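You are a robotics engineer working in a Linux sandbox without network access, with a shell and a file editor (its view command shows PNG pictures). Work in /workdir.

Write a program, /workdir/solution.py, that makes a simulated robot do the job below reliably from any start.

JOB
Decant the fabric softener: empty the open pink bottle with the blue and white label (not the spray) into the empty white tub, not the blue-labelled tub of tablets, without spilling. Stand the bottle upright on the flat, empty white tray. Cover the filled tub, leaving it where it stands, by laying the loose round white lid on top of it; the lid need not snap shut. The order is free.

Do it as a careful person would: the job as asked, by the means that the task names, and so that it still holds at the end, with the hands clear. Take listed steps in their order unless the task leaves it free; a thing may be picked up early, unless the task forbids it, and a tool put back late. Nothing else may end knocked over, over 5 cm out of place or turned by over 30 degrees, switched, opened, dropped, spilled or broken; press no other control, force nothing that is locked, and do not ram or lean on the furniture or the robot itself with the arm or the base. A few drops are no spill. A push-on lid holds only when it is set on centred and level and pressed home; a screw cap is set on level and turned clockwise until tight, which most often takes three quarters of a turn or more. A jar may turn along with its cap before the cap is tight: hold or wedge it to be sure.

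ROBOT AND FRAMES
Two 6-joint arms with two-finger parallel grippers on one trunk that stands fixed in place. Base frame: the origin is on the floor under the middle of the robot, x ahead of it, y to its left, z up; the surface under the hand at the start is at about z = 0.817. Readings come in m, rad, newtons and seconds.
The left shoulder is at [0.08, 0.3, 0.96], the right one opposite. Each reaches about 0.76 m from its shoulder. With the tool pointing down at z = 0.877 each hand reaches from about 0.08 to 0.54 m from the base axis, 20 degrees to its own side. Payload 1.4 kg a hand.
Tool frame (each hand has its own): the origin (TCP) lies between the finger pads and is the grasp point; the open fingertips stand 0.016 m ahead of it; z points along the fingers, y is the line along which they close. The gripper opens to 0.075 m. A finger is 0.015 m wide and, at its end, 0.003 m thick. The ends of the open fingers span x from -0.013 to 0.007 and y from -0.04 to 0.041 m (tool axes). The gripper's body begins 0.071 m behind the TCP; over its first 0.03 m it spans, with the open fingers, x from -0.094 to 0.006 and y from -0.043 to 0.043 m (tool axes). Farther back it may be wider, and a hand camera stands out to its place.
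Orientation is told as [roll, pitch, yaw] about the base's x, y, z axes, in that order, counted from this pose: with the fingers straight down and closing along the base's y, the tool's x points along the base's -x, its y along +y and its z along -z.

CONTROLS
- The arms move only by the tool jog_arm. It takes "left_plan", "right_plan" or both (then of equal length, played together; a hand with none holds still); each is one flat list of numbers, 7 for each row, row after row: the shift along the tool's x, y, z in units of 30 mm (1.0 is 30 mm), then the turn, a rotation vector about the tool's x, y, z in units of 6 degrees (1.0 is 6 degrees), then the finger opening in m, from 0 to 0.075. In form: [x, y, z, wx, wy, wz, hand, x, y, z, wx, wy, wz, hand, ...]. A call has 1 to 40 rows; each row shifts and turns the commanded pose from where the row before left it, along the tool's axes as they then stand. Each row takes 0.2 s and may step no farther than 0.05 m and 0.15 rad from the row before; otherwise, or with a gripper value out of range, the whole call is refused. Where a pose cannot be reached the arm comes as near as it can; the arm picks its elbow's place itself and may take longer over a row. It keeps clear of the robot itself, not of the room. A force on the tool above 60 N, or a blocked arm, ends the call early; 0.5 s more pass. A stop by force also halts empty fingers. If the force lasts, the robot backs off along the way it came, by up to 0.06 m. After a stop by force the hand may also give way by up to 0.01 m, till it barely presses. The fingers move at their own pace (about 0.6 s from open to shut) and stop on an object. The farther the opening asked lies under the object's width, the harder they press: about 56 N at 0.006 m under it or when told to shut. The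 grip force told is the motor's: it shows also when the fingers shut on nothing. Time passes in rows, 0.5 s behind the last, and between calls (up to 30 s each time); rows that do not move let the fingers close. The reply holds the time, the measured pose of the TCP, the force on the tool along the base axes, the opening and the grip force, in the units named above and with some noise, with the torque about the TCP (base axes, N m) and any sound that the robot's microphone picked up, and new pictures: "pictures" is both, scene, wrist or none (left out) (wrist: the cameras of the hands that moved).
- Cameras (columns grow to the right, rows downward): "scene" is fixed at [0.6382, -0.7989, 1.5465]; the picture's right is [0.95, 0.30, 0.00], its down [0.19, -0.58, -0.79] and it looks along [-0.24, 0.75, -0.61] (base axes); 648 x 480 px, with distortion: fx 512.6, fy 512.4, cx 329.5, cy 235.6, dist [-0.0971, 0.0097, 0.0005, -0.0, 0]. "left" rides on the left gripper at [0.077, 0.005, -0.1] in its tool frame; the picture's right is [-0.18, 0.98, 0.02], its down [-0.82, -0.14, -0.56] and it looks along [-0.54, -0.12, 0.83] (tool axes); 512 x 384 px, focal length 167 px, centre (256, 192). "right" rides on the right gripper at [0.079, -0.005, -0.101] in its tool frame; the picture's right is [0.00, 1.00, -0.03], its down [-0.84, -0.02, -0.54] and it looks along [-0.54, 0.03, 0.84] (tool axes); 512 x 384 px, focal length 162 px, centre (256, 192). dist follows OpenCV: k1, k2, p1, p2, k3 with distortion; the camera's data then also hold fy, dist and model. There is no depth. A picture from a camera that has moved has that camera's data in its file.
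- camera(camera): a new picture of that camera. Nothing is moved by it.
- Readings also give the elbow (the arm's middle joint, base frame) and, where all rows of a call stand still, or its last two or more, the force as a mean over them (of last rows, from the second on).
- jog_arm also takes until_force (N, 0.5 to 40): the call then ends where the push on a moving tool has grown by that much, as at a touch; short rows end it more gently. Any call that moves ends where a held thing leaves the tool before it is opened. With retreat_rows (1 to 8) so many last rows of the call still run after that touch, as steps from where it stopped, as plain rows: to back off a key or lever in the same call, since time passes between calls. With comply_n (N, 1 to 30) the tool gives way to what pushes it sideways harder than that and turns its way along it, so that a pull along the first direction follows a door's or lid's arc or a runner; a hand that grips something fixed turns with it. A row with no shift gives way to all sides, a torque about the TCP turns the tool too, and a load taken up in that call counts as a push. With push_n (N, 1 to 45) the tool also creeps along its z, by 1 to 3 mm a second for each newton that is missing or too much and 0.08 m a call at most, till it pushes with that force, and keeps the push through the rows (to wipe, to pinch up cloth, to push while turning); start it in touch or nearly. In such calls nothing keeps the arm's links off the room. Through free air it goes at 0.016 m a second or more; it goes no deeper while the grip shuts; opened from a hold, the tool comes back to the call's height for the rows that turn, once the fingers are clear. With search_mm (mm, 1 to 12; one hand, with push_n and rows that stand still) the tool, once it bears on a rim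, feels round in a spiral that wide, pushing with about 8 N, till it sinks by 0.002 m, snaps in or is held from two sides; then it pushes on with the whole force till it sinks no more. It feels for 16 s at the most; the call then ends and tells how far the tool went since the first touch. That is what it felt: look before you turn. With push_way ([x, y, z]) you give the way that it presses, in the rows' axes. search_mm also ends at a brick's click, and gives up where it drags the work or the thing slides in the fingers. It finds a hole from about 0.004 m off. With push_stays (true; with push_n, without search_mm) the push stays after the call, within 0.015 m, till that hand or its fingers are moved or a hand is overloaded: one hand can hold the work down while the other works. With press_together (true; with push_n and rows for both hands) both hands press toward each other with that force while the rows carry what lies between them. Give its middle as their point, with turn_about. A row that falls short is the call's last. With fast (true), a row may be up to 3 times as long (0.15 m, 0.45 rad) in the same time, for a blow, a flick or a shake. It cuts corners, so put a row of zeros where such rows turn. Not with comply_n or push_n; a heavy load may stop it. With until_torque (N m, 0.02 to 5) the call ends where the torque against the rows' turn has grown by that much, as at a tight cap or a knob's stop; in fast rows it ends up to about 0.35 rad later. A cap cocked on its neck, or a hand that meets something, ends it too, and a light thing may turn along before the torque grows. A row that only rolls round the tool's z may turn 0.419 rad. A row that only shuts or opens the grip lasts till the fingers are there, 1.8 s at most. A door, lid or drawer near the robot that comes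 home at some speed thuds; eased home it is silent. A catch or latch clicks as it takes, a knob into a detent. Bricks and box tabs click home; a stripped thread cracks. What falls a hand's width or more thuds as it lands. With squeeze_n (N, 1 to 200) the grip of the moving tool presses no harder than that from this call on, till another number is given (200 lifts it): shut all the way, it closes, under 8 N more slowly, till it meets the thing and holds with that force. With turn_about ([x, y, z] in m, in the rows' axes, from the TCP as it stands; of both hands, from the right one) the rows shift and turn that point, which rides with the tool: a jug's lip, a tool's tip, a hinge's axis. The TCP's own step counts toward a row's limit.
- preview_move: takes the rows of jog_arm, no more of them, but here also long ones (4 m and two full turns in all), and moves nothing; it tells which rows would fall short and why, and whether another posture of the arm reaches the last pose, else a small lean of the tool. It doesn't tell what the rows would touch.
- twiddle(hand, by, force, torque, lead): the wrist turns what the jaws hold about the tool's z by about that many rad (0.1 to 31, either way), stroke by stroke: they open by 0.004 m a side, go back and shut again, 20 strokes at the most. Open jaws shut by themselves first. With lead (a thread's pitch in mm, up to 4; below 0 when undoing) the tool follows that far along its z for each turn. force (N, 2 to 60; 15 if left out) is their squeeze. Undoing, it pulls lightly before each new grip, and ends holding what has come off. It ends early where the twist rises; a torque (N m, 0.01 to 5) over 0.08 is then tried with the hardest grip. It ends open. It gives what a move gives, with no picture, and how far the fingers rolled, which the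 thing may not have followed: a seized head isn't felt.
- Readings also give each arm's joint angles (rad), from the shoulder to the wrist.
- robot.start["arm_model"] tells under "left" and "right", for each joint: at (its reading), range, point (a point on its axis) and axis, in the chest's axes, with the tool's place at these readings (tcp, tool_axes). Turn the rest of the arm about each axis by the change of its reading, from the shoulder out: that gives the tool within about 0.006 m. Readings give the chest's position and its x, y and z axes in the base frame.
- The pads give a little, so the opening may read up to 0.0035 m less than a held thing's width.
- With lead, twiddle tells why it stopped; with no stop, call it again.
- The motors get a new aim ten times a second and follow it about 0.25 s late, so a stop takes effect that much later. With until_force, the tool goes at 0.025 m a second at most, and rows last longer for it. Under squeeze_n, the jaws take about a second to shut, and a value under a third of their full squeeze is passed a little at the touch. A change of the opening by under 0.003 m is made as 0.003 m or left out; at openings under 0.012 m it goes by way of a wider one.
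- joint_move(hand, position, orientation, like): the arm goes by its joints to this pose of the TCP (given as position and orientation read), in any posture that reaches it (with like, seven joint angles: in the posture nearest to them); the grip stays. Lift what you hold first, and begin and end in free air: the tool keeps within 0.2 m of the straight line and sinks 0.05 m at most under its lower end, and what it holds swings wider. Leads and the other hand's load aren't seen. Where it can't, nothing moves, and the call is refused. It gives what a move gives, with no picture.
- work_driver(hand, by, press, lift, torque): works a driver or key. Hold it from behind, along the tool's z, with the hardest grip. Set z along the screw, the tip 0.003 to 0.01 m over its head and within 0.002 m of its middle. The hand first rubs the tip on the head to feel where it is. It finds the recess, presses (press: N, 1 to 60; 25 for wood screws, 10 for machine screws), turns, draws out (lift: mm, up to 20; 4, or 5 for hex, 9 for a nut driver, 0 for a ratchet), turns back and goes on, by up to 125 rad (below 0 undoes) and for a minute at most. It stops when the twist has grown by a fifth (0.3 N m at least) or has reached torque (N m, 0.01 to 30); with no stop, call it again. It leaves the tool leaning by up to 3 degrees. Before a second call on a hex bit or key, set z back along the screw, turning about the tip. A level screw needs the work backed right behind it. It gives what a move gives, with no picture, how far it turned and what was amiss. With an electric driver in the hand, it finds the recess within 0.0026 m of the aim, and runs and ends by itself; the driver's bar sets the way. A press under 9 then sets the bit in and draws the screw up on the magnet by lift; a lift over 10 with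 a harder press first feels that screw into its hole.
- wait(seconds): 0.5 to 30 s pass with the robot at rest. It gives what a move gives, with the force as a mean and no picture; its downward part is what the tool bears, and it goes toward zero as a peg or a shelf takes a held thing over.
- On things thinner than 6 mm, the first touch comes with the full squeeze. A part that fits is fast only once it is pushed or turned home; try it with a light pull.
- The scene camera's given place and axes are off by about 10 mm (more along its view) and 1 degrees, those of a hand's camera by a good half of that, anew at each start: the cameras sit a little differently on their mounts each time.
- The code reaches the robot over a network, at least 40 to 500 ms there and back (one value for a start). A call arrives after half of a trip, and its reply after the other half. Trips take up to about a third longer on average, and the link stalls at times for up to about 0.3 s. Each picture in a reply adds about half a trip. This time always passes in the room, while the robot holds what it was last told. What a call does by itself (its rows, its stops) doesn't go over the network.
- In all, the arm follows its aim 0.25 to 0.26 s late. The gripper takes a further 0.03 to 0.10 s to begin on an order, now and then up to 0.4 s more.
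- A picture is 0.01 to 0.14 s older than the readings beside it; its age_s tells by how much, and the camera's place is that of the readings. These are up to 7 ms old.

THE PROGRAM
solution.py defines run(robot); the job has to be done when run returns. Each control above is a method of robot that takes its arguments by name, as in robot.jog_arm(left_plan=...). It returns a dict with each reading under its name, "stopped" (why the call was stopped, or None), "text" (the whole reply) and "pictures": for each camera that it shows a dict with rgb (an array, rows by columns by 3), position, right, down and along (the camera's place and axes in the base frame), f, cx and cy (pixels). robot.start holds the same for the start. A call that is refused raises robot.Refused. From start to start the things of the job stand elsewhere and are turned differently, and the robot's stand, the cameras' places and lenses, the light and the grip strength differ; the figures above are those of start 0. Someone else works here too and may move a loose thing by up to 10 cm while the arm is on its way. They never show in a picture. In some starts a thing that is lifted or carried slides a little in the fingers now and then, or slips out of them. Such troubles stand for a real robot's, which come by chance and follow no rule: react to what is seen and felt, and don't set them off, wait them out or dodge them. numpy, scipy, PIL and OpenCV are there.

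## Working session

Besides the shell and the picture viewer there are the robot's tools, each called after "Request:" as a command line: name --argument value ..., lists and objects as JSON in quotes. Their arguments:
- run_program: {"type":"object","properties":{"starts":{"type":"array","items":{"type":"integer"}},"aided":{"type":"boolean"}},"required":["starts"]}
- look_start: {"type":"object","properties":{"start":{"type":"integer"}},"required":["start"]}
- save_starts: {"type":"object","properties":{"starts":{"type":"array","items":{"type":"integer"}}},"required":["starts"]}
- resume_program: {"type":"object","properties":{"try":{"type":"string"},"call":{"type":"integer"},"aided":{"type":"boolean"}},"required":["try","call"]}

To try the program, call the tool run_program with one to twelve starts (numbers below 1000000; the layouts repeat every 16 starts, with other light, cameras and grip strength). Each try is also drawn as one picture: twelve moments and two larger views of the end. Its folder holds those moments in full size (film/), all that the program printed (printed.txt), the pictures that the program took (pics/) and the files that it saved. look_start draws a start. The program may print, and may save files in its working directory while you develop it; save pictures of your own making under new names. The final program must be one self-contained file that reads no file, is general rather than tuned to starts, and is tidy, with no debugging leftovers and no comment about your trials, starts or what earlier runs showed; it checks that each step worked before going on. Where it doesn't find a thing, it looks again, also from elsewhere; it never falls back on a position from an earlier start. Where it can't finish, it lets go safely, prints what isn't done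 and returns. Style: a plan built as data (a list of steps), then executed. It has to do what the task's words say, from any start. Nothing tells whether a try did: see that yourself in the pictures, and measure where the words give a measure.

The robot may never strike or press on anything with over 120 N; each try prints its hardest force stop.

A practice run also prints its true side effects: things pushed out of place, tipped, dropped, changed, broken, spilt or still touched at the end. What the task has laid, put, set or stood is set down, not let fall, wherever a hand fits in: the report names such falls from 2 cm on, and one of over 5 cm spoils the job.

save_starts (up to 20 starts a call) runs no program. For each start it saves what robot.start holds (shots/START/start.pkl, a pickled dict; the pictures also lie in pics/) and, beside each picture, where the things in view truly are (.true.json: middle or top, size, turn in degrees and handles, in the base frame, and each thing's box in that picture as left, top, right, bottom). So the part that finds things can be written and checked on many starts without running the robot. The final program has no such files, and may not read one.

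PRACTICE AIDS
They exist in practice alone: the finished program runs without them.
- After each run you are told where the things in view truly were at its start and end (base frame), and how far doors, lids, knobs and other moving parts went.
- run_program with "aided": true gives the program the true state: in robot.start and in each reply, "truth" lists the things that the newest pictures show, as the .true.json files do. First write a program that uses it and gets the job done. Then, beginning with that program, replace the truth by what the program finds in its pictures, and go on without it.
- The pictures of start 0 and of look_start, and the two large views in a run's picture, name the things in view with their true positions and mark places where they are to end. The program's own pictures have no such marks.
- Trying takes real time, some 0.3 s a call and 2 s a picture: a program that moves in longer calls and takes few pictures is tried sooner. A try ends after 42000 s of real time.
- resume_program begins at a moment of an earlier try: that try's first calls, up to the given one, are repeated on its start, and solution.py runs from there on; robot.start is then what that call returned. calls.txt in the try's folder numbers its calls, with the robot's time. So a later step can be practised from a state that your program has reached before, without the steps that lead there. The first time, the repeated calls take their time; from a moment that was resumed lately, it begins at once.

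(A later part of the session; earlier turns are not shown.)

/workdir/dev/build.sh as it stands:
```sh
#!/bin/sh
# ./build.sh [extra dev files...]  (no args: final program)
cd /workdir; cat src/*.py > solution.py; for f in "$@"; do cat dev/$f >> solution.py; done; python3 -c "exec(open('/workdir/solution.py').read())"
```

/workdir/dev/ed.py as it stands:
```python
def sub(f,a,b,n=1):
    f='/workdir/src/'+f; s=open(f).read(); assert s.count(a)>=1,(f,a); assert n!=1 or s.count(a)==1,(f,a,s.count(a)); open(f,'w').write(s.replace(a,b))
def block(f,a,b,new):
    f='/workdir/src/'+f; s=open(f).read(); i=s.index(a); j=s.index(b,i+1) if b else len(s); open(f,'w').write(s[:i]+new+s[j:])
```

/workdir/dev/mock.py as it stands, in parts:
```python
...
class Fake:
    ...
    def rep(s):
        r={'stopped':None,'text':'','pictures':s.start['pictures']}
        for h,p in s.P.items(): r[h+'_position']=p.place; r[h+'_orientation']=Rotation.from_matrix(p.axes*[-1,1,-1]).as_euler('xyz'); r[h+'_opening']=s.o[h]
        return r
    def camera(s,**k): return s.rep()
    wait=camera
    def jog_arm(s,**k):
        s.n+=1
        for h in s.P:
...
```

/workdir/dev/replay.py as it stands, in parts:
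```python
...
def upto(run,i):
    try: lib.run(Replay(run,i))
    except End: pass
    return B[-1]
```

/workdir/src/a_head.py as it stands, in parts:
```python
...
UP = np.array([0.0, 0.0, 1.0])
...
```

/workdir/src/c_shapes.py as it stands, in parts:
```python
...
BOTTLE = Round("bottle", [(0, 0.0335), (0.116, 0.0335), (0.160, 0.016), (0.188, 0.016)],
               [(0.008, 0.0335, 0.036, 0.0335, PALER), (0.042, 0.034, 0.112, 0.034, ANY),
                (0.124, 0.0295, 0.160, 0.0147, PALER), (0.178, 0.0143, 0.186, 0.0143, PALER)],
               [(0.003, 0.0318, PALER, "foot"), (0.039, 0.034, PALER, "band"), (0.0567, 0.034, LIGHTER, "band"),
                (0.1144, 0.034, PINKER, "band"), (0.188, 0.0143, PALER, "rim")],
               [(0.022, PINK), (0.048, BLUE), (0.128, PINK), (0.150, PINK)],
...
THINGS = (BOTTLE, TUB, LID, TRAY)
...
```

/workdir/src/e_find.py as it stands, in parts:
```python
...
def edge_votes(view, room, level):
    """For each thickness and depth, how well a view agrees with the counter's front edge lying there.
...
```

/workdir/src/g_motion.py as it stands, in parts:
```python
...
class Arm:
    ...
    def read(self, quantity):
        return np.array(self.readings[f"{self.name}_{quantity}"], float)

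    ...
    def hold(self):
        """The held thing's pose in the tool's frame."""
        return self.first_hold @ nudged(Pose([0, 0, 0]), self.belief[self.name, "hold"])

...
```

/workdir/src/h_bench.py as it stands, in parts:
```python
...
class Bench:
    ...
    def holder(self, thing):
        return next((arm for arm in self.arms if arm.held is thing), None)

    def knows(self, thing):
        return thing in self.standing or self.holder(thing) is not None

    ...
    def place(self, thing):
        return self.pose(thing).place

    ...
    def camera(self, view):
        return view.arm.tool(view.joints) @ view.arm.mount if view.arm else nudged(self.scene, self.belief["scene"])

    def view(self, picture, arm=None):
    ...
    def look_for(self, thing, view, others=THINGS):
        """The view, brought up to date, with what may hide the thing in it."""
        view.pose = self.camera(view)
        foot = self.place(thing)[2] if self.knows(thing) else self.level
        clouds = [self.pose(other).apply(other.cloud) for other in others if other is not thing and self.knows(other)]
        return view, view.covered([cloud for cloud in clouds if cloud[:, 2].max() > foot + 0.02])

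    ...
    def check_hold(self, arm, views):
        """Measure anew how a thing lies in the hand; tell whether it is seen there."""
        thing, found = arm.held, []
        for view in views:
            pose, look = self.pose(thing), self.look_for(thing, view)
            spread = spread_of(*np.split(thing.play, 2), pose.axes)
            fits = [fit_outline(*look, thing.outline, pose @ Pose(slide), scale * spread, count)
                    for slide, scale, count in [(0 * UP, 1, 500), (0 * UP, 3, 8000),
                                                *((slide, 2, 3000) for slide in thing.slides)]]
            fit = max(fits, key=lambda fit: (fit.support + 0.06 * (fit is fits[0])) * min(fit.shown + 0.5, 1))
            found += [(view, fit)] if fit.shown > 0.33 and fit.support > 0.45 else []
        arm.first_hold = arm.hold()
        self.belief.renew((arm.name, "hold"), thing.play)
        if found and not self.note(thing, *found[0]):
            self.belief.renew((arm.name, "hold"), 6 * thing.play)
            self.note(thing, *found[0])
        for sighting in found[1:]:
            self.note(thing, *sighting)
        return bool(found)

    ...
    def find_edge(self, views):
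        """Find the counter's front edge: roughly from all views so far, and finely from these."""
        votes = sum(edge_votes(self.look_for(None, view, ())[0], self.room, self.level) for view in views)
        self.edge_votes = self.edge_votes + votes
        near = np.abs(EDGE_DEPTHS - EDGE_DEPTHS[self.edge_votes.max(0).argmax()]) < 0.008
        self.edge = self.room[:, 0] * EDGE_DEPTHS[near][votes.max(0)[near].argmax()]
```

```bash
cd /workdir && dev/build.sh spy.py && cd dev && (python3 mock.py $(seq 0 7) > /tmp/m1.txt & python3 mock.py $(seq 8 15) > /tmp/m2.txt; wait; cat /tmp/m1.txt /tmp/m2.txt)
```

```text
0 1s l:b p19 a-0 | tilt130 | r:l p10 a39 | Done.
1 1s l:b p14 a-0 | tilt124 | r:l p12 a38 | Done.
2 3s l:b p19 a-0 | tilt125 | Setback: the left hand cannot go straight to where it has to | l:b p19 a-0 | Setback: the left hand cannot go straight to where it has to | l:b p19 a-0 | Setback: the left hand cannot go straight to where it has to | l:b p19 a-0 | Setback: the left hand cannot go straight to where it has to | l:b p19 a-0 | Setback: the left hand cannot go straight to where it has to | l:b p19 a-0 | Setback: the left hand cannot go straight to where it has to | l:b p19 a-0 | Setback: the left hand cannot go straight to where it has to | l:b p19 a-0 | Setback: the left hand cannot go straight to where it has to | Not done: stand the bottle on the tray; get at the lid's edge; take up the lid; lay the lid on the tub; centre the lid; bring the hands clear
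3 3s l:b p19 a-0 | tilt130 | Setback: the left hand cannot go straight to where it has to | l:b p19 a0 | Setback: the left hand cannot go straight to where it has to | l:b p19 a0 | Setback: the left hand cannot go straight to where it has to | l:b p19 a0 | Setback: the left hand cannot go straight to where it has to | l:b p19 a0 | Setback: the left hand cannot go straight to where it has to | l:b p19 a0 | Setback: the left hand cannot go straight to where it has to | l:b p19 a0 | Setback: the left hand cannot go straight to where it has to | l:b p19 a0 | Setback: the left hand cannot go straight to where it has to | Not done: stand the bottle on the tray; get at the lid's edge; take up the lid; lay the lid on the tub; centre the lid; bring the hands clear
4 3s l:b p19 a-0 | tilt130 | Setback: the left hand cannot go straight to where it has to | l:b p19 a-0 | Setback: the left hand cannot go straight to where it has to | l:b p19 a-0 | Setback: the left hand cannot go straight to where it has to | l:b p19 a-0 | Setback: the left hand cannot go straight to where it has to | l:b p19 a-0 | Setback: the left hand cannot go straight to where it has to | l:b p19 a-0 | Setback: the left hand cannot go straight to where it has to | l:b p19 a-0 | Setback: the left hand cannot go straight to where it has to | l:b p19 a-0 | Setback: the left hand cannot go straight to where it has to | Not done: stand the bottle on the tray; get at the lid's edge; take up the lid; lay the lid on the tub; centre the lid; bring the hands clear
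5 2s r:b p19 a-0 | tilt130 | Setback: the right hand cannot go straight to where it has to | tilt0 | Setback: the right hand cannot go straight to where it has to | tilt0 | Setback: the right hand cannot go straight to where it has to | tilt0 | Setback: the right hand cannot go straight to where it has to | tilt0 | Setback: the right hand cannot go straight to where it has to | tilt0 | Setback: the right hand cannot go straight to where it has to | tilt0 | Setback: the right hand cannot go straight to where it has to | tilt0 | Setback: the right hand cannot go straight to where it has to | tilt0 | Setback: the right hand cannot go straight to where it has to | Not done: stand the bottle on the tray; get at the lid's edge; take up the lid; lay the lid on the tub; centre the lid; bring the hands clear
6 3s l:b p19 a-0 | tilt130 | Setback: the left hand cannot go straight to where it has to | l:b p19 a-0 | Setback: the left hand cannot go straight to where it has to | l:b p19 a-0 | Setback: the left hand cannot go straight to where it has to | l:b p19 a-0 | Setback: the left hand cannot go straight to where it has to | l:b p19 a-0 | Setback: the left hand cannot go straight to where it has to | l:b p19 a-0 | Setback: the left hand cannot go straight to where it has to | l:b p19 a-0 | Setback: the left hand cannot go straight to where it has to | l:b p19 a-0 | Setback: the left hand cannot go straight to where it has to | Not done: stand the bottle on the tray; get at the lid's edge; take up the lid; lay the lid on the tub; centre the lid; bring the hands clear
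7 3s l:b p19 a0 | tilt130 | Setback: the left hand cannot go straight to where it has to | l:b p19 a-0 | Setback: the left hand cannot go straight to where it has to | l:b p19 a-0 | Setback: the left hand cannot go straight to where it has to | l:b p19 a-0 | Setback: the left hand cannot go straight to where it has to | l:b p19 a-0 | Setback: the left hand cannot go straight to where it has to | l:b p19 a-0 | Setback: the left hand cannot go straight to where it has to | l:b p19 a-0 | Setback: the left hand cannot go straight to where it has to | l:b p19 a-0 | Setback: the left hand cannot go straight to where it has to | Not done: stand the bottle on the tray; get at the lid's edge; take up the lid; lay the lid on the tub; centre the lid; bring the hands clear
8 1s l:b p19 a0 | tilt130 | Setback: the left hand cannot go straight to where it has to | l:b p24 a-0 | r:l p12 a37 | Done.
9 3s l:b p19 a-0 | tilt130 | Setback: the left hand cannot go straight to where it has to | l:b p19 a-0 | Setback: the left hand cannot go straight to where it has to | l:b p19 a-0 | Setback: the left hand cannot go straight to where it has to | l:b p19 a-0 | Setback: the left hand cannot go straight to where it has to | l:b p19 a-0 | Setback: the left hand cannot go straight to where it has to | l:b p19 a-0 | Setback: the left hand cannot go straight to where it has to | l:b p19 a-0 | Setback: the left hand cannot go straight to where it has to | l:b p19 a-0 | Setback: the left hand cannot go straight to where it has to | Not done: stand the bottle on the tray; get at the lid's edge; take up the lid; lay the lid on the tub; centre the lid; bring the hands clear
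10 2s r:b p14 a0 | tilt130 | Setback: the right hand cannot go straight to where it has to | tilt0 | Setback: the right hand cannot go straight to where it has to | tilt0 | Setback: the right hand cannot go straight to where it has to | tilt0 | Setback: the right hand cannot go straight to where it has to | tilt0 | Setback: the right hand cannot go straight to where it has to | tilt0 | Setback: the right hand cannot go straight to where it has to | tilt0 | Setback: the right hand cannot go straight to where it has to | tilt0 | Setback: the right hand cannot go straight to where it has to | tilt0 | Setback: the right hand cannot go straight to where it has to | Not done: stand the bottle on the tray; get at the lid's edge; take up the lid; lay the lid on the tub; centre the lid; bring the hands clear
11 1s l:b p14 a-0 | tilt127 | Setback: the left hand cannot go straight to where it has to | l:b p19 a-0 | r:l p10 a38 | Done.
12 1s l:b p19 a-0 | tilt130 | r:l p12 a38 | Done.
13 3s l:b p14 a0 | tilt124 | Setback: the left hand cannot go straight to where it has to | l:b p19 a-0 | Setback: the left hand cannot go straight to where it has to | l:b p19 a-0 | Setback: the left hand cannot go straight to where it has to | l:b p19 a-0 | Setback: the left hand cannot go straight to where it has to | l:b p19 a-0 | Setback: the left hand cannot go straight to where it has to | l:b p19 a-0 | Setback: the left hand cannot go straight to where it has to | l:b p19 a-0 | Setback: the left hand cannot go straight to where it has to | l:b p19 a-0 | Setback: the left hand cannot go straight to where it has to | Not done: stand the bottle on the tray; get at the lid's edge; take up the lid; lay the lid on the tub; centre the lid; bring the hands clear
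14 1s l:b p14 a0 | tilt124 | r:l p10 a40 | Done.
15 3s l:b p19 a-0 | tilt130 | Setback: the left hand cannot go straight to where it has to | l:b p19 a-0 | Setback: the left hand cannot go straight to where it has to | l:b p19 a-0 | Setback: the left hand cannot go straight to where it has to | l:b p19 a-0 | Setback: the left hand cannot go straight to where it has to | l:b p19 a-0 | Setback: the left hand cannot go straight to where it has to | l:b p19 a-0 | Setback: the left hand cannot go straight to where it has to | l:b p19 a-0 | Setback: the left hand cannot go straight to where it has to | l:b p19 a-0 | Setback: the left hand cannot go straight to where it has to | Not done: stand the bottle on the tray; get at the lid's edge; take up the lid; lay the lid on the tub; centre the lid; bring the hands clear
```

```bash
cd /workdir/dev && python3 - <<'E'
s=open('mock.py').read()
s=s.replace("""r[h+'_opening']=s.o[h]
        return r""","""r[h+'_opening']=s.o[h]
        b=B[-1] if B else None; a=b and b.holder(BOTTLE)
        if a:
            z=(s.P[a.name]@a.hold()).place[2]-b.level-0.002
            if z<0: r[a.name+'_position']=r[a.name+'_position']-z*UP
        return r""")
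open('mock.py','w').write(s)
E
(python3 mock.py $(seq 0 7) > /tmp/m1.txt & python3 mock.py $(seq 8 15) > /tmp/m2.txt; wait; cat /tmp/m1.txt /tmp/m2.txt | cut -c1-300)
```

```text
0 1s l:b p19 a-0 | tilt130 | r:l p10 a39 | Done.
1 1s l:b p14 a-0 | tilt124 | r:l p12 a38 | Done.
2 1s l:b p19 a-0 | tilt125 | r:l p10 a40 | Done.
3 1s l:b p19 a-0 | tilt130 | r:l p8 a40 | Done.
4 1s l:b p19 a-0 | tilt130 | r:l p8 a40 | Done.
5 1s r:b p19 a-0 | tilt130 | r:l p12 a36 | Done.
6 1s l:b p19 a-0 | tilt130 | r:l p10 a40 | Done.
7 1s l:b p19 a0 | tilt130 | r:l p10 a40 | Done.
8 1s l:b p19 a0 | tilt130 | r:l p12 a37 | Done.
9 1s l:b p19 a-0 | tilt130 | r:l p10 a38 | Done.
10 1s r:b p14 a0 | tilt130 | r:l p10 a38 | Done.
11 1s l:b p14 a-0 | tilt127 | r:l p10 a38 | Done.
12 1s l:b p19 a-0 | tilt130 | r:l p12 a38 | Done.
13 1s l:b p14 a0 | tilt124 | r:l p10 a39 | Done.
14 1s l:b p14 a0 | tilt124 | r:l p10 a40 | Done.
15 1s l:b p19 a-0 | tilt130 | r:l p8 a39 | Done.
```

Request:
run_program --starts '[100,103,109,111]' --aided true

```text
start 100: the program ran to its end; ended at 18 s after 15 calls; force stops 0; side effects: none; picture: runs/013_start100/film.png
truly, at the start (base frame, m): pink softener bottle middle [0.662, 0.149, 0.917], turned 107.0 degrees; soap paste tub middle [0.533, -0.047, 0.872], turned -165.0 degrees; enamel soap tray middle [0.538, 0.395, 0.831], turned -57.0 degrees; lid middle [0.525, -0.258, 0.828], turned -175.0 degrees; jaw of peg tray one middle [0.74, 0.31, 0.832], turned to -0.0 degrees (shut 0.0, open 17.0); red clothes peg middle [0.75, 0.309, 0.832], turned -87.0 degrees; jaw of peg tray two middle [0.748, 0.22, 0.832], turned to -0.0 degrees (shut 0.0, open 17.0); beige clothes peg middle [0.757, 0.22, 0.832], turned -82.0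 degrees; jaw of peg tray three middle [0.771, 0.313, 0.832], turned to -0.0 degrees (shut 0.0, open 17.0); green clothes peg middle [0.78, 0.312, 0.832], turned -84.0 degrees; jaw of peg tray four middle [0.779, 0.223, 0.832], turned to -0.0 degrees (shut 0.0, open 17.0); yellow clothes peg middle [0.788, 0.222, 0.832], turned -86.0 degrees; peg tray middle [0.794, 0.268, 0.84], turned -85.0 degrees; jaw of peg tray five middle [0.801, 0.315, 0.832], turned to -0.0 degrees (shut 0.0, open 17.0); red clothes peg middle [0.81, 0.315, 0.832], turned -81.0 degrees; jaw of peg tray six middle [0.808, 0.226, 0.832], turned to -0.0 degrees (shut 0.0, open 17.0)
truly, at the end (base frame, m): pink softener bottle middle [0.662, 0.149, 0.917], turned 107.0 degrees; soap paste tub middle [0.533, -0.047, 0.872], turned -165.0 degrees; enamel soap tray middle [0.538, 0.395, 0.831], turned -57.0 degrees; lid middle [0.525, -0.258, 0.828], turned -175.0 degrees; jaw of peg tray two middle [0.748, 0.22, 0.832], turned to -0.0 degrees (shut 0.0, open 17.0); beige clothes peg middle [0.757, 0.22, 0.832], turned -82.0 degrees; jaw of peg tray one middle [0.74, 0.31, 0.832], turned to -0.0 degrees (shut 0.0, open 17.0); red clothes peg middle [0.75, 0.309, 0.832], turned -87.0 degrees; jaw of peg tray four middle [0.779, 0.223, 0.832], turned to -0.0 degrees (shut 0.0, open 17.0); scrub brush middle [0.758, -0.065, 0.842], turned -89.0 degrees; yellow clothes peg middle [0.788, 0.222, 0.832], turned -86.0 degrees; jaw of peg tray three middle [0.771, 0.313, 0.832], turned to -0.0 degrees (shut 0.0, open 17.0); green clothes peg middle [0.78, 0.312, 0.832], turned -84.0 degrees; peg tray middle [0.794, 0.268, 0.84], turned -85.0 degrees; jaw of peg tray six middle [0.808, 0.226, 0.832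], turned to -0.0 degrees (shut 0.0, open 17.0); blue soap bar middle [0.8, 0.081, 0.838], turned -85.0 degrees
truly, parts that move: jaw of peg tray one turns from 0 (shut) to 17 (open) degrees: -0 at the start, -0 to -0 on the way, -0 at the end; jaw of peg tray two turns from 0 (shut) to 17 (open) degrees: -0 at the start, -0 to -0 on the way, -0 at the end; jaw of peg tray three turns from 0 (shut) to 17 (open) degrees: -0 at the start, -0 to -0 on the way, -0 at the end; jaw of peg tray four turns from 0 (shut) to 17 (open) degrees: -0 at the start, -0 to -0 on the way, -0 at the end; jaw of peg tray five turns from 0 (shut) to 17 (open) degrees: -0 at the start, -0 to -0 on the way, -0 at the end; jaw of peg tray six turns from 0 (shut) to 17 (open) degrees: -0 at the start, -0 to -0 on the way, -0 at the end
       ~~~~~~~~~~^^^^^^^
  File "solution.py", line 858, in place
    return self.pose(thing).place
           ~~~~~~~~~^^^^^^^
  File "solution.py", line 849, in pose
    return arm.tool() @ arm.hold()
                        ~~~~~~~~^^
  File "solution.py", line 712, in hold
    return self.first_hold @ nudged(Pose([0, 0, 0]), self.belief[self.name, "hold"])
                                                     ~~~~~~~~~~~^^^^^^^^^^^^^^^^^^^
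  File "solution.py", line 632, in __getitem__
    return self.state[self.slots[name]]
                      ~~~~~~~~~~^^^^^^
KeyError: ('left', 'hold')

start 103: the program ran to its end; ended at 16 s after 15 calls; force stops 0; side effects: none; picture: runs/013_start103/film.png
truly, at the start (base frame, m): pink softener bottle middle [0.509, 0.081, 0.908], turned -67.0 degrees; soap paste tub middle [0.573, -0.097, 0.862], turned 92.0 degrees; enamel soap tray middle [0.54, 0.242, 0.822], turned -161.0 degrees; lid middle [0.523, -0.269, 0.819], turned -176.0 degrees; jaw of peg tray one middle [0.753, 0.293, 0.823], turned to -0.0 degrees (shut 0.0, open 17.0); red clothes peg middle [0.763, 0.291, 0.823], turned -90.0 degrees; jaw of peg tray two middle [0.759, 0.203, 0.823], turned to -0.0 degrees (shut 0.0, open 17.0); beige clothes peg middle [0.768, 0.202, 0.823], turned -85.0 degrees; jaw of peg tray three middle [0.783, 0.295, 0.823], turned to -0.0 degrees (shut 0.0, open 17.0); green clothes peg middle [0.792, 0.294, 0.823], turned -87.0 degrees; jaw of peg tray four middle [0.789, 0.205, 0.823], turned to -0.0 degrees (shut 0.0, open 17.0); peg tray middle [0.805, 0.249, 0.831], turned -86.0 degrees; blue soap bar middle [0.736, 0.065, 0.829], turned -93.0 degrees; yellow clothes peg middle [0.798, 0.203, 0.823], turned -89.0 degrees; jaw of peg tray five middle [0.813, 0.297, 0.823], turned to -0.0 degrees (shut 0.0, open 17.0); red clothes peg middle [0.822, 0.296, 0.823], turned -84.0 degrees
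truly, at the end (base frame, m): pink softener bottle middle [0.509, 0.081, 0.908], turned -67.0 degrees; soap paste tub middle [0.573, -0.097, 0.862], turned 92.0 degrees; enamel soap tray middle [0.54, 0.242, 0.822], turned -161.0 degrees; lid middle [0.523, -0.269, 0.819], turned -176.0 degrees; jaw of peg tray two middle [0.759, 0.203, 0.823], turned to -0.0 degrees (shut 0.0, open 17.0); blue soap bar middle [0.736, 0.065, 0.829], turned -93.0 degrees; jaw of peg tray one middle [0.753, 0.293, 0.823], turned to -0.0 degrees (shut 0.0, open 17.0); beige clothes peg middle [0.768, 0.202, 0.823], turned -85.0 degrees; red clothes peg middle [0.763, 0.291, 0.823], turned -90.0 degrees; jaw of peg tray four middle [0.789, 0.205, 0.823], turned to -0.0 degrees (shut 0.0, open 17.0); jaw of peg tray three middle [0.783, 0.295, 0.823], turned to -0.0 degrees (shut 0.0, open 17.0); yellow clothes peg middle [0.798, 0.203, 0.823], turned -89.0 degrees; green clothes peg middle [0.792, 0.294, 0.823], turned -87.0 degrees; peg tray middle [0.805, 0.249, 0.831], turned -86.0 degrees; jaw of peg tray six middle [0.818, 0.207, 0.823], turned to -0.0 degrees (shut 0.0, open 17.0)
truly, parts that move: jaw of peg tray one turns from 0 (shut) to 17 (open) degrees: -0 at the start, -0 to -0 on the way, -0 at the end; jaw of peg tray two turns from 0 (shut) to 17 (open) degrees: -0 at the start, -0 to -0 on the way, -0 at the end; jaw of peg tray three turns from 0 (shut) to 17 (open) degrees: -0 at the start, -0 to -0 on the way, -0 at the end; jaw of peg tray four turns from 0 (shut) to 17 (open) degrees: -0 at the start, -0 to -0 on the way, -0 at the end; jaw of peg tray five turns from 0 (shut) to 17 (open) degrees: -0 at the start, -0 to -0 on the way, -0 at the end; jaw of peg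 tray six turns from 0 (shut) to 17 (open) degrees: -0 at the start, -0 to -0 on the way, -0 at the end
       ~~~~~~~~~~^^^^^^^
  File "solution.py", line 858, in place
    return self.pose(thing).place
           ~~~~~~~~~^^^^^^^
  File "solution.py", line 849, in pose
    return arm.tool() @ arm.hold()
                        ~~~~~~~~^^
  File "solution.py", line 712, in hold
    return self.first_hold @ nudged(Pose([0, 0, 0]), self.belief[self.name, "hold"])
                                                     ~~~~~~~~~~~^^^^^^^^^^^^^^^^^^^
  File "solution.py", line 632, in __getitem__
    return self.state[self.slots[name]]
                      ~~~~~~~~~~^^^^^^
KeyError: ('left', 'hold')

start 109: the program ran to its end; ended at 25 s after 15 calls; force stops 0; side effects: none; picture: runs/013_start109/film.png
truly, at the start (base frame, m): pink softener bottle middle [0.534, 0.109, 0.908], turned 85.0 degrees; soap paste tub middle [0.59, -0.146, 0.863], turned -63.0 degrees; enamel soap tray middle [0.552, 0.286, 0.822], turned -112.0 degrees; lid middle [0.509, -0.332, 0.819], turned -178.0 degrees; scrub brush middle [0.726, -0.178, 0.833], turned -68.0 degrees; jaw of peg tray one middle [0.758, 0.222, 0.823], turned to -0.0 degrees (shut 0.0, open 17.0); red clothes peg middle [0.767, 0.22, 0.823], turned -92.0 degrees; jaw of peg tray three middle [0.787, 0.223, 0.823], turned to -0.0 degrees (shut 0.0, open 17.0); jaw of peg tray two middle [0.76, 0.132, 0.823], turned to -0.0 degrees (shut 0.0, open 17.0); green clothes peg middle [0.797, 0.221, 0.823], turned -89.0 degrees; beige clothes peg middle [0.77, 0.131, 0.823], turned -87.0 degrees; tablet drawer middle [0.646, 0.536, 0.643], slid to 0.0 (shut 0.0, open 0.368); blue soap bar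 middle [0.753, -0.054, 0.829], turned -57.0 degrees; jaw of peg tray four middle [0.79, 0.133, 0.823], turned to -0.0 degrees (shut 0.0, open 17.0); jaw of peg tray five middle [0.817, 0.224, 0.823], turned to -0.0 degrees (shut 0.0, open 17.0); peg tray middle [0.808, 0.177, 0.832], turned -88.0 degrees
truly, at the end (base frame, m): pink softener bottle middle [0.534, 0.109, 0.908], turned 85.0 degrees; soap paste tub middle [0.59, -0.146, 0.863], turned -63.0 degrees; enamel soap tray middle [0.552, 0.286, 0.822], turned -112.0 degrees; lid middle [0.509, -0.332, 0.819], turned -178.0 degrees; scrub brush middle [0.726, -0.178, 0.833], turned -68.0 degrees; jaw of peg tray one middle [0.758, 0.222, 0.823], turned to -0.0 degrees (shut 0.0, open 17.0); jaw of peg tray two middle [0.76, 0.132, 0.823], turned to -0.0 degrees (shut 0.0, open 17.0); red clothes peg middle [0.767, 0.22, 0.823], turned -92.0 degrees; beige clothes peg middle [0.77, 0.131, 0.823], turned -87.0 degrees; blue soap bar middle [0.753, -0.054, 0.829], turned -57.0 degrees; jaw of peg tray three middle [0.787, 0.223, 0.823], turned to -0.0 degrees (shut 0.0, open 17.0); jaw of peg tray four middle [0.79, 0.133, 0.823], turned to -0.0 degrees (shut 0.0, open 17.0); green clothes peg middle [0.797, 0.221, 0.823], turned -89.0 degrees; yellow clothes peg middle [0.8, 0.131, 0.823], turned -91.0 degrees; peg tray middle [0.808, 0.177, 0.832], turned -88.0 degrees; jaw of peg tray five middle [0.817, 0.224, 0.823], turned to -0.0 degrees (shut 0.0, open 17.0)
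truly, parts that move: jaw of peg tray one turns from 0 (shut) to 17 (open) degrees: -0 at the start, -0 to -0 on the way, -0 at the end; jaw of peg tray three turns from 0 (shut) to 17 (open) degrees: -0 at the start, -0 to -0 on the way, -0 at the end; jaw of peg tray two turns from 0 (shut) to 17 (open) degrees: -0 at the start, -0 to -0 on the way, -0 at the end; tablet drawer slides from 0 (shut) to 368 (open) mm: 0 at the start, 0 to 0 on the way, 0 at the end; jaw of peg tray four turns from 0 (shut) to 17 (open) degrees: -0 at the start, -0 to -0 on the way, -0 at the end; jaw of peg tray five turns from 0 (shut) to 17 (open) degrees: -0 at the start, -0 to -0 on the way, -0 at the end
       ~~~~~~~~~~^^^^^^^
  File "solution.py", line 858, in place
    return self.pose(thing).place
           ~~~~~~~~~^^^^^^^
  File "solution.py", line 849, in pose
    return arm.tool() @ arm.hold()
                        ~~~~~~~~^^
  File "solution.py", line 712, in hold
    return self.first_hold @ nudged(Pose([0, 0, 0]), self.belief[self.name, "hold"])
                                                     ~~~~~~~~~~~^^^^^^^^^^^^^^^^^^^
  File "solution.py", line 632, in __getitem__
    return self.state[self.slots[name]]
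                      ~~~~~~~~~~^^^^^^
KeyError: ('left', 'hold')

start 111: the program ran to its end; ended at 20 s after 15 calls; force stops 0; side effects: none; picture: runs/013_start111/film.png
truly, at the start (base frame, m): pink softener bottle middle [0.599, 0.111, 0.919], turned -152.0 degrees; soap paste tub middle [0.528, -0.024, 0.874], turned -166.0 degrees; enamel soap tray middle [0.538, 0.405, 0.833], turned -41.0 degrees; lid middle [0.53, -0.217, 0.83], turned -174.0 degrees; jaw of peg tray one middle [0.737, 0.353, 0.834], turned to -0.0 degrees (shut 0.0, open 17.0); jaw of peg tray two middle [0.746, 0.263, 0.834], turned to -0.0 degrees (shut 0.0, open 17.0); red clothes peg middle [0.746, 0.352, 0.834], turned -87.0 degrees; beige clothes peg middle [0.755, 0.263, 0.834], turned -82.0 degrees; jaw of peg tray three middle [0.769, 0.356, 0.834], turned to -0.0 degrees (shut 0.0, open 17.0); jaw of peg tray four middle [0.778, 0.267, 0.834], turned to -0.0 degrees (shut 0.0, open 17.0); green clothes peg middle [0.778, 0.355, 0.834], turned -84.0 degrees; yellow clothes peg middle [0.787, 0.266, 0.834], turned -86.0 degrees; peg tray middle [0.792, 0.312, 0.843], turned -84.0 degrees; jaw of peg tray five middle [0.798, 0.359, 0.834], turned to -0.0 degrees (shut 0.0, open 17.0); jaw of peg tray six middle [0.808, 0.27, 0.834], turned to -0.0 degrees (shut 0.0, open 17.0); red clothes peg middle [0.807, 0.359, 0.834], turned -81.0 degrees
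truly, at the end (base frame, m): pink softener bottle middle [0.599, 0.111, 0.919], turned -152.0 degrees; soap paste tub middle [0.528, -0.024, 0.874], turned -166.0 degrees; enamel soap tray middle [0.538, 0.405, 0.833], turned -41.0 degrees; lid middle [0.53, -0.217, 0.83], turned -174.0 degrees; jaw of peg tray two middle [0.746, 0.263, 0.834], turned to -0.0 degrees (shut 0.0, open 17.0); beige clothes peg middle [0.755, 0.263, 0.834], turned -82.0 degrees; jaw of peg tray one middle [0.737, 0.353, 0.834], turned to -0.0 degrees (shut 0.0, open 17.0); scrub brush middle [0.751, -0.062, 0.844], turned -60.0 degrees; blue soap bar middle [0.762, 0.077, 0.84], turned -120.0 degrees; red clothes peg middle [0.746, 0.352, 0.834], turned -87.0 degrees; jaw of peg tray four middle [0.778, 0.267, 0.834], turned to -0.0 degrees (shut 0.0, open 17.0); yellow clothes peg middle [0.787, 0.266, 0.834], turned -86.0 degrees; jaw of peg tray three middle [0.769, 0.356, 0.834], turned to -0.0 degrees (shut 0.0, open 17.0); peg tray middle [0.792, 0.312, 0.843], turned -84.0 degrees; green clothes peg middle [0.778, 0.355, 0.834], turned -84.0 degrees; jaw of peg tray six middle [0.808, 0.27, 0.834], turned to -0.0 degrees (shut 0.0, open 17.0)
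truly, parts that move: jaw of peg tray one turns from 0 (shut) to 17 (open) degrees: -0 at the start, -0 to -0 on the way, -0 at the end; jaw of peg tray two turns from 0 (shut) to 17 (open) degrees: -0 at the start, -0 to -0 on the way, -0 at the end; jaw of peg tray three turns from 0 (shut) to 17 (open) degrees: -0 at the start, -0 to -0 on the way, -0 at the end; jaw of peg tray four turns from 0 (shut) to 17 (open) degrees: -0 at the start, -0 to -0 on the way, -0 at the end; jaw of peg tray five turns from 0 (shut) to 17 (open) degrees: -0 at the start, -0 to -0 on the way, -0 at the end; jaw of peg tray six turns from 0 (shut) to 17 (open) degrees: -0 at the start, -0 to -0 on the way, -0 at the end
       ~~~~~~~~~~^^^^^^^
  File "solution.py", line 858, in place
    return self.pose(thing).place
           ~~~~~~~~~^^^^^^^
  File "solution.py", line 849, in pose
    return arm.tool() @ arm.hold()
                        ~~~~~~~~^^
  File "solution.py", line 712, in hold
    return self.first_hold @ nudged(Pose([0, 0, 0]), self.belief[self.name, "hold"])
                                                     ~~~~~~~~~~~^^^^^^^^^^^^^^^^^^^
  File "solution.py", line 632, in __getitem__
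    return self.state[self.slots[name]]
                      ~~~~~~~~~~^^^^^^
KeyError: ('left', 'hold')
```

```bash
cd /workdir/dev && python3 - <<'E'
from ed import *
sub('h_bench.py','''        votes = sum(edge_votes(self.look_for(None, view, ())[0], self.room, self.level) for view in views)
''','''        for view in views:
            view.pose = self.camera(view)
        votes = sum(edge_votes(view, self.room, self.level) for view in views)
''')
E
cat t9.py replay.py lib.py; cd .. && dev/build.sh spy.py; ls runs/013_start100
```

```text
from lib import *
class R: pass
np.set_printoptions(precision=1)
for s in map(int,sys.argv[1:]) if sys.argv[1:] else S12:
    L=load(f'007_start{s}'); T=truth(s); r=R(); r.start=L[0][2]; t0=time.time(); b=Bench(r); M=[]
    o=b.sightings
    def sg(thing,looks,guess,spread,c):
        x=o(thing,looks,guess,spread,c); M.append((gap(guess.place,tpose(T,thing).place)<0.025,x[0])); return x
    b.sightings=sg
    def V(i,arm,span=3*DEG):
        b.readings.update(L[i][2]); v=b.view(L[i][2]['pictures'][arm.name if arm else 'scene'],arm); return b.level_view(v,span) if arm else v
    def loc(sh,vs,*a):
        M.clear(); ok=b.locate(sh,vs,*a)
        return '%s %.2f/%.2f %s'%(sh.name[:3],max([m for t,m in M if t],default=0),max([m for t,m in M if not t],default=0),'%.0f,%.0f,%.0f'%tuple((b.place(sh)-tpose(T,sh).place)*1000) if ok else 'NO')
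    assert b.calibrate(b.left,[L[i][2]['pictures']['left'] for i in (0,1,3)]) and b.calibrate(b.right,[L[i][2]['pictures']['right'] for i in (0,2,9)])
    V(1,b.left,9*DEG);V(2,b.right,9*DEG); vs=[V(2,None),V(3,b.left),V(9,b.right)]; b.find_edge(vs)
    print(s,'psi %.1f'%(b.belief['room'][0]/DEG-(T[NL]['yaw']%360-180)),loc(BOTTLE,vs,0.01),'|',loc(TUB,vs),'|',loc(LID,vs),'|',loc(TRAY,vs),end=' ')
    b.find_edge(vs); print('inset %.1f'%(b.inset(tpose(T,LID).place)*1000),'t %.0f'%(time.time()-t0))
    print('     ',loc(BOTTLE,[V(5,b.left)]),'|',loc(BOTTLE,[V(6,b.left)]),'|',loc(LID,[v:=V(11,b.right)]),b.find_edge([v]) or '%.1f'%(b.inset(b.place(LID))*1000),'|',loc(LID,[V(12,b.right)]),'|',loc(LID,[V(13,b.right)]),'|',loc(TUB,[V(15,b.right)]))
from lib import *
import lib
class End(BaseException): pass
class Replay:
    Refused=ValueError
    def __init__(s,run,stop=10**9): s.L=load(run); s.start=s.L[0][2]; s.i=0; s.stop=stop; s.last=s.start
    def camera(s,camera):
        if s.i>=s.stop: raise End
        j=s.i+1
        while j<len(s.L) and s.L[j][0]!='camera': s.last=s.L[j][2]; B[-1].readings.update(s.last); j+=1
        if j>=len(s.L) or s.L[j][1]['camera']!=camera: print('diverged at',j); raise End
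        s.i=j; return s.L[j][2]
    def jog_arm(s,**k):
        if s.i>=s.stop: raise End
        if s.i+1<len(s.L) and s.L[s.i+1][0]!='camera': s.i+=1; s.last=s.L[s.i][2]
        return s.last
    wait=jog_arm
B=[]; VS={}; I0=Bench.__init__; V0=Bench.view
def _i(b,r): B.append(b); I0(b,r)
def _v(b,*a): v=V0(b,*a); VS[b.robot.i]=v; return v
Bench.__init__=_i; Bench.view=_v
def upto(run,i):
    try: lib.run(Replay(run,i))
    except End: pass
    return B[-1]
import glob as _g, pickle, time, sys
for _f in sorted(_g.glob('/workdir/src/*.py')): exec(compile(open(_f).read(),_f,'exec'))
from mont import mont
from lay import truth,NB,NT,NY,NL
np.set_printoptions(precision=2,suppress=True,linewidth=220)
def rpose(r,h): return Pose(r[h+'_position'],Rotation.from_euler('xyz',r[h+'_orientation']).as_matrix()@np.diag([-1.,1,-1]))
def load(run): return pickle.load(open(f'/workdir/runs/{run}/log.pkl','rb'))
NAMES={'bottle':NB,'tub':NT,'tray':NY,'lid':NL}
def tpose(T,s):
    t=T[NAMES[s.name]]; return Pose([t['centre'][0],t['centre'][1],t['foot_top_z'][0]],turn([0,0,t['yaw']*DEG]) if s.name=='tray' else None)
def crop(view,shape,pose,size=256,cover=None,dots=True,outline=None):
    o=outline or shape.outline((view.pose.place-pose.place)@pose.axes); P=pose.apply(o.points); uv=view.project(P); ok=view.shows(P,cover)
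    w=np.clip(uv,0,view.rgb.shape[1::-1]); lo,hi=w.min(0),w.max(0); c=(lo+hi)/2; s=size/((hi-lo).max()*1.2+6)
    M=np.array([[s,0,size/2-s*c[0]],[0,s,size/2-s*c[1]]]); im=cv2.warpAffine(view.rgb[:,:,::-1],M,(size,size),flags=cv2.INTER_CUBIC)
    if dots:
        for p,k in zip(uv*s+M[:,2],ok): cv2.circle(im,tuple(np.round(p*16).astype(int).tolist()),10,(0,255,0) if k else (0,0,255),-1,cv2.LINE_AA,4)
    return im
def views():
    D=pickle.load(open('/workdir/v/views.pkl','rb')); out={}
    for k,d in D.items():
        v=View(d['pic']); v.pose=Pose(d['place'],d['axes']); v.cover=d['cover'].astype(np.float32); v.T=d['T']; v.psi=d['psi']; out[k]=v
    return out
S12=[1,2,3,4,5,6,7,8,9,10,11,14]
def crop2(view,shape,pose,size=400,cover=None):
    o=shape.outline((view.pose.place-pose.place)@pose.axes); fo=view.profiles(o,pose,2,cover); off,cl=nearest_edges(fo,2)
    w=fo.pixels; lo,hi=w.min(0),w.max(0); c=(lo+hi)/2; s=size/((hi-lo).max()*1.15+6)
    M=np.array([[s,0,size/2-s*c[0]],[0,s,size/2-s*c[1]]]); im=cv2.warpAffine(view.rgb[:,:,::-1],M,(size,size),flags=cv2.INTER_CUBIC)
    for p,a,k in zip(w*s+M[:,2],off,cl): cv2.circle(im,tuple(np.round(p*16).astype(int).tolist()),20,(255,128,0) if k<0.5 else (0,0,255) if abs(a)>1 else (0,255,0),-1,cv2.LINE_AA,4)
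    return im
calls.txt
film
film.png
fits.pkl
log.pkl
pics
printed.txt
solution.py
trace.txt
```

```bash
cd /workdir/dev && cat > t19.py <<'E'
from replay import *
for run in sys.argv[1:]:
    b=upto(run,60)
    print(run,b.robot.i,{t.name:np.round(b.place(t),3) for t in THINGS if b.knows(t)},b.edge)
E
python3 t19.py 013_start100 012_start111 012_start109
```

```text
diverged at 16
013_start100 15 {'bottle': array([0.66, 0.15, 0.82]), 'tub': array([ 0.53, -0.05,  0.82]), 'lid': array([ 0.53, -0.26,  0.82]), 'tray': array([0.54, 0.4 , 0.82])} [0.46 0.04 0.  ]
diverged at 28
012_start111 25 {'bottle': array([0.61, 0.11, 0.88]), 'tub': array([ 0.53, -0.02,  0.83]), 'lid': array([ 0.54, -0.22,  0.83]), 'tray': array([0.54, 0.4 , 0.83])} [0.47 0.05 0.  ]
Setback: the bottle has slid in the fingers
diverged at 37
012_start109 36 {'bottle': array([ 0.63, -0.29,  0.89]), 'tub': array([ 0.59, -0.14,  0.82]), 'lid': array([ 0.51, -0.33,  0.82]), 'tray': array([0.55, 0.28, 0.82])} [0.46 0.01 0.  ]
```

Request:
run_program --starts '[100,103,109,111]' --aided true

```text
start 100: the program ran to its end; ended at 226 s after 175 calls; force stops 0; side effects: none; picture: runs/014_start100/film.png
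truly, at the start (base frame, m): pink softener bottle middle [0.662, 0.149, 0.917], turned 107.0 degrees; soap paste tub middle [0.533, -0.047, 0.872], turned -165.0 degrees; enamel soap tray middle [0.538, 0.395, 0.831], turned -57.0 degrees; lid middle [0.525, -0.258, 0.828], turned -175.0 degrees; jaw of peg tray one middle [0.74, 0.31, 0.832], turned to -0.0 degrees (shut 0.0, open 17.0); red clothes peg middle [0.75, 0.309, 0.832], turned -87.0 degrees; jaw of peg tray two middle [0.748, 0.22, 0.832], turned to -0.0 degrees (shut 0.0, open 17.0); beige clothes peg middle [0.757, 0.22, 0.832], turned -82.0 degrees; jaw of peg tray three middle [0.771, 0.313, 0.832], turned to -0.0 degrees (shut 0.0, open 17.0); green clothes peg middle [0.78, 0.312, 0.832], turned -84.0 degrees; jaw of peg tray four middle [0.779, 0.223, 0.832], turned to -0.0 degrees (shut 0.0, open 17.0); yellow clothes peg middle [0.788, 0.222, 0.832], turned -86.0 degrees; peg tray middle [0.794, 0.268, 0.84], turned -85.0 degrees; jaw of peg tray five middle [0.801, 0.315, 0.832], turned to -0.0 degrees (shut 0.0, open 17.0); red clothes peg middle [0.81, 0.315, 0.832], turned -81.0 degrees; jaw of peg tray six middle [0.808, 0.226, 0.832], turned to -0.0 degrees (shut 0.0, open 17.0)
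truly, at the end (base frame, m): pink softener bottle middle [0.54, 0.396, 0.921], turned 132.0 degrees; soap paste tub middle [0.528, -0.048, 0.872], turned -166.0 degrees; enamel soap tray middle [0.538, 0.395, 0.831], turned -57.0 degrees; lid middle [0.528, -0.048, 0.92], turned -162.0 degrees
truly, parts that move: jaw of peg tray one turns from 0 (shut) to 17 (open) degrees: -0 at the start, -0 to -0 on the way, -0 at the end; jaw of peg tray two turns from 0 (shut) to 17 (open) degrees: -0 at the start, -0 to -0 on the way, -0 at the end; jaw of peg tray three turns from 0 (shut) to 17 (open) degrees: -0 at the start, -0 to -0 on the way, -0 at the end; jaw of peg tray four turns from 0 (shut) to 17 (open) degrees: -0 at the start, -0 to -0 on the way, -0 at the end; jaw of peg tray five turns from 0 (shut) to 17 (open) degrees: -0 at the start, -0 to -0 on the way, -0 at the end; jaw of peg tray six turns from 0 (shut) to 17 (open) degrees: -0 at the start, -0 to -0 on the way, -0 at the end; jaw of peg tray eight turns from 0 (shut) to 17 (open) degrees: -0 at the start, -0 to -0 on the way, -0 at the end; jaw of peg tray seven turns from 0 (shut) to 17 (open) degrees: -0 at the start, -0 to -0 on the way, -0 at the end
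Done.

start 103: the program ran to its end; ended at 253 s after 212 calls; force stops 0; side effects: none; picture: runs/014_start103/film.png
truly, at the start (base frame, m): pink softener bottle middle [0.509, 0.081, 0.908], turned -67.0 degrees; soap paste tub middle [0.573, -0.097, 0.862], turned 92.0 degrees; enamel soap tray middle [0.54, 0.242, 0.822], turned -161.0 degrees; lid middle [0.523, -0.269, 0.819], turned -176.0 degrees; jaw of peg tray one middle [0.753, 0.293, 0.823], turned to -0.0 degrees (shut 0.0, open 17.0); red clothes peg middle [0.763, 0.291, 0.823], turned -90.0 degrees; jaw of peg tray two middle [0.759, 0.203, 0.823], turned to -0.0 degrees (shut 0.0, open 17.0); beige clothes peg middle [0.768, 0.202, 0.823], turned -85.0 degrees; jaw of peg tray three middle [0.783, 0.295, 0.823], turned to -0.0 degrees (shut 0.0, open 17.0); green clothes peg middle [0.792, 0.294, 0.823], turned -87.0 degrees; jaw of peg tray four middle [0.789, 0.205, 0.823], turned to -0.0 degrees (shut 0.0, open 17.0); peg tray middle [0.805, 0.249, 0.831], turned -86.0 degrees; blue soap bar middle [0.736, 0.065, 0.829], turned -93.0 degrees; yellow clothes peg middle [0.798, 0.203, 0.823], turned -89.0 degrees; jaw of peg tray five middle [0.813, 0.297, 0.823], turned to -0.0 degrees (shut 0.0, open 17.0); red clothes peg middle [0.822, 0.296, 0.823], turned -84.0 degrees
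truly, at the end (base frame, m): pink softener bottle middle [0.543, 0.242, 0.912], turned -49.0 degrees; soap paste tub middle [0.573, -0.097, 0.862], turned 92.0 degrees; enamel soap tray middle [0.54, 0.242, 0.822], turned -161.0 degrees; lid middle [0.573, -0.097, 0.911], turned -166.0 degrees
truly, parts that move: jaw of peg tray one turns from 0 (shut) to 17 (open) degrees: -0 at the start, -0 to -0 on the way, -0 at the end; jaw of peg tray two turns from 0 (shut) to 17 (open) degrees: -0 at the start, -0 to -0 on the way, -0 at the end; jaw of peg tray three turns from 0 (shut) to 17 (open) degrees: -0 at the start, -0 to -0 on the way, -0 at the end; jaw of peg tray four turns from 0 (shut) to 17 (open) degrees: -0 at the start, -0 to -0 on the way, -0 at the end; jaw of peg tray five turns from 0 (shut) to 17 (open) degrees: -0 at the start, -0 to -0 on the way, -0 at the end; jaw of peg tray six turns from 0 (shut) to 17 (open) degrees: -0 at the start, -0 to -0 on the way, -0 at the end; jaw of peg tray eight turns from 0 (shut) to 17 (open) degrees: -0 at the start, -0 to -0 on the way, -0 at the end; right counter door turns from 0 (shut) to 105 (open) degrees: 0 at the start, 0 to 0 on the way, 0 at the end
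Setback: the bottle has slid in the fingers
Done.

start 109: the program ran to its end; ended at 365 s after 199 calls; force stops 0; side effects: none; picture: runs/014_start109/film.png
truly, at the start (base frame, m): pink softener bottle middle [0.534, 0.109, 0.908], turned 85.0 degrees; soap paste tub middle [0.59, -0.146, 0.863], turned -63.0 degrees; enamel soap tray middle [0.552, 0.286, 0.822], turned -112.0 degrees; lid middle [0.509, -0.332, 0.819], turned -178.0 degrees; scrub brush middle [0.726, -0.178, 0.833], turned -68.0 degrees; jaw of peg tray one middle [0.758, 0.222, 0.823], turned to -0.0 degrees (shut 0.0, open 17.0); red clothes peg middle [0.767, 0.22, 0.823], turned -92.0 degrees; jaw of peg tray three middle [0.787, 0.223, 0.823], turned to -0.0 degrees (shut 0.0, open 17.0); jaw of peg tray two middle [0.76, 0.132, 0.823], turned to -0.0 degrees (shut 0.0, open 17.0); green clothes peg middle [0.797, 0.221, 0.823], turned -89.0 degrees; beige clothes peg middle [0.77, 0.131, 0.823], turned -87.0 degrees; tablet drawer middle [0.646, 0.536, 0.643], slid to 0.0 (shut 0.0, open 0.368); blue soap bar middle [0.753, -0.054, 0.829], turned -57.0 degrees; jaw of peg tray four middle [0.79, 0.133, 0.823], turned to -0.0 degrees (shut 0.0, open 17.0); jaw of peg tray five middle [0.817, 0.224, 0.823], turned to -0.0 degrees (shut 0.0, open 17.0); peg tray middle [0.808, 0.177, 0.832], turned -88.0 degrees
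truly, at the end (base frame, m): pink softener bottle middle [0.553, 0.283, 0.912], turned 108.0 degrees; soap paste tub middle [0.591, -0.146, 0.863], turned -63.0 degrees; enamel soap tray middle [0.552, 0.286, 0.822], turned -112.0 degrees; lid middle [0.59, -0.146, 0.912], turned -156.0 degrees
truly, parts that move: jaw of peg tray one turns from 0 (shut) to 17 (open) degrees: -0 at the start, -0 to -0 on the way, -0 at the end; jaw of peg tray three turns from 0 (shut) to 17 (open) degrees: -0 at the start, -0 to -0 on the way, -0 at the end; jaw of peg tray two turns from 0 (shut) to 17 (open) degrees: -0 at the start, -0 to -0 on the way, -0 at the end; tablet drawer slides from 0 (shut) to 368 (open) mm: 0 at the start, 0 to 0 on the way, 0 at the end; jaw of peg tray four turns from 0 (shut) to 17 (open) degrees: -0 at the start, -0 to -0 on the way, -0 at the end; jaw of peg tray five turns from 0 (shut) to 17 (open) degrees: -0 at the start, -0 to -0 on the way, -0 at the end; jaw of peg tray six turns from 0 (shut) to 17 (open) degrees: -0 at the start, -0 to -0 on the way, -0 at the end; jaw of peg tray seven turns from 0 (shut) to 17 (open) degrees: -0 at the start, -0 to -0 on the way, -0 at the end
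Done.

start 111: the program ran to its end; ended at 252 s after 178 calls; force stops 0; side effects: none; picture: runs/014_start111/film.png
truly, at the start (base frame, m): pink softener bottle middle [0.599, 0.111, 0.919], turned -152.0 degrees; soap paste tub middle [0.528, -0.024, 0.874], turned -166.0 degrees; enamel soap tray middle [0.538, 0.405, 0.833], turned -41.0 degrees; lid middle [0.53, -0.217, 0.83], turned -174.0 degrees; jaw of peg tray one middle [0.737, 0.353, 0.834], turned to -0.0 degrees (shut 0.0, open 17.0); jaw of peg tray two middle [0.746, 0.263, 0.834], turned to -0.0 degrees (shut 0.0, open 17.0); red clothes peg middle [0.746, 0.352, 0.834], turned -87.0 degrees; beige clothes peg middle [0.755, 0.263, 0.834], turned -82.0 degrees; jaw of peg tray three middle [0.769, 0.356, 0.834], turned to -0.0 degrees (shut 0.0, open 17.0); jaw of peg tray four middle [0.778, 0.267, 0.834], turned to -0.0 degrees (shut 0.0, open 17.0); green clothes peg middle [0.778, 0.355, 0.834], turned -84.0 degrees; yellow clothes peg middle [0.787, 0.266, 0.834], turned -86.0 degrees; peg tray middle [0.792, 0.312, 0.843], turned -84.0 degrees; jaw of peg tray five middle [0.798, 0.359, 0.834], turned to -0.0 degrees (shut 0.0, open 17.0); jaw of peg tray six middle [0.808, 0.27, 0.834], turned to -0.0 degrees (shut 0.0, open 17.0); red clothes peg middle [0.807, 0.359, 0.834], turned -81.0 degrees
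truly, at the end (base frame, m): pink softener bottle middle [0.54, 0.405, 0.923], turned -123.0 degrees; soap paste tub middle [0.528, -0.024, 0.874], turned -166.0 degrees; enamel soap tray middle [0.538, 0.405, 0.833], turned -41.0 degrees; lid middle [0.531, -0.021, 0.926], turned -152.0 degrees
truly, parts that move: jaw of peg tray one turns from 0 (shut) to 17 (open) degrees: -0 at the start, -0 to -0 on the way, -0 at the end; jaw of peg tray two turns from 0 (shut) to 17 (open) degrees: -0 at the start, -0 to -0 on the way, -0 at the end; jaw of peg tray three turns from 0 (shut) to 17 (open) degrees: -0 at the start, -0 to -0 on the way, -0 at the end; jaw of peg tray four turns from 0 (shut) to 17 (open) degrees: -0 at the start, -0 to -0 on the way, -0 at the end; jaw of peg tray five turns from 0 (shut) to 17 (open) degrees: -0 at the start, -0 to -0 on the way, -0 at the end; jaw of peg tray six turns from 0 (shut) to 17 (open) degrees: -0 at the start, -0 to -0 on the way, -0 at the end; jaw of peg tray seven turns from 0 (shut) to 17 (open) degrees: -0 at the start, -0 to -0 on the way, -0 at the end; right counter door turns from 0 (shut) to 105 (open) degrees: 0 at the start, 0 to 0 on the way, 0 at the end
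Done.
```

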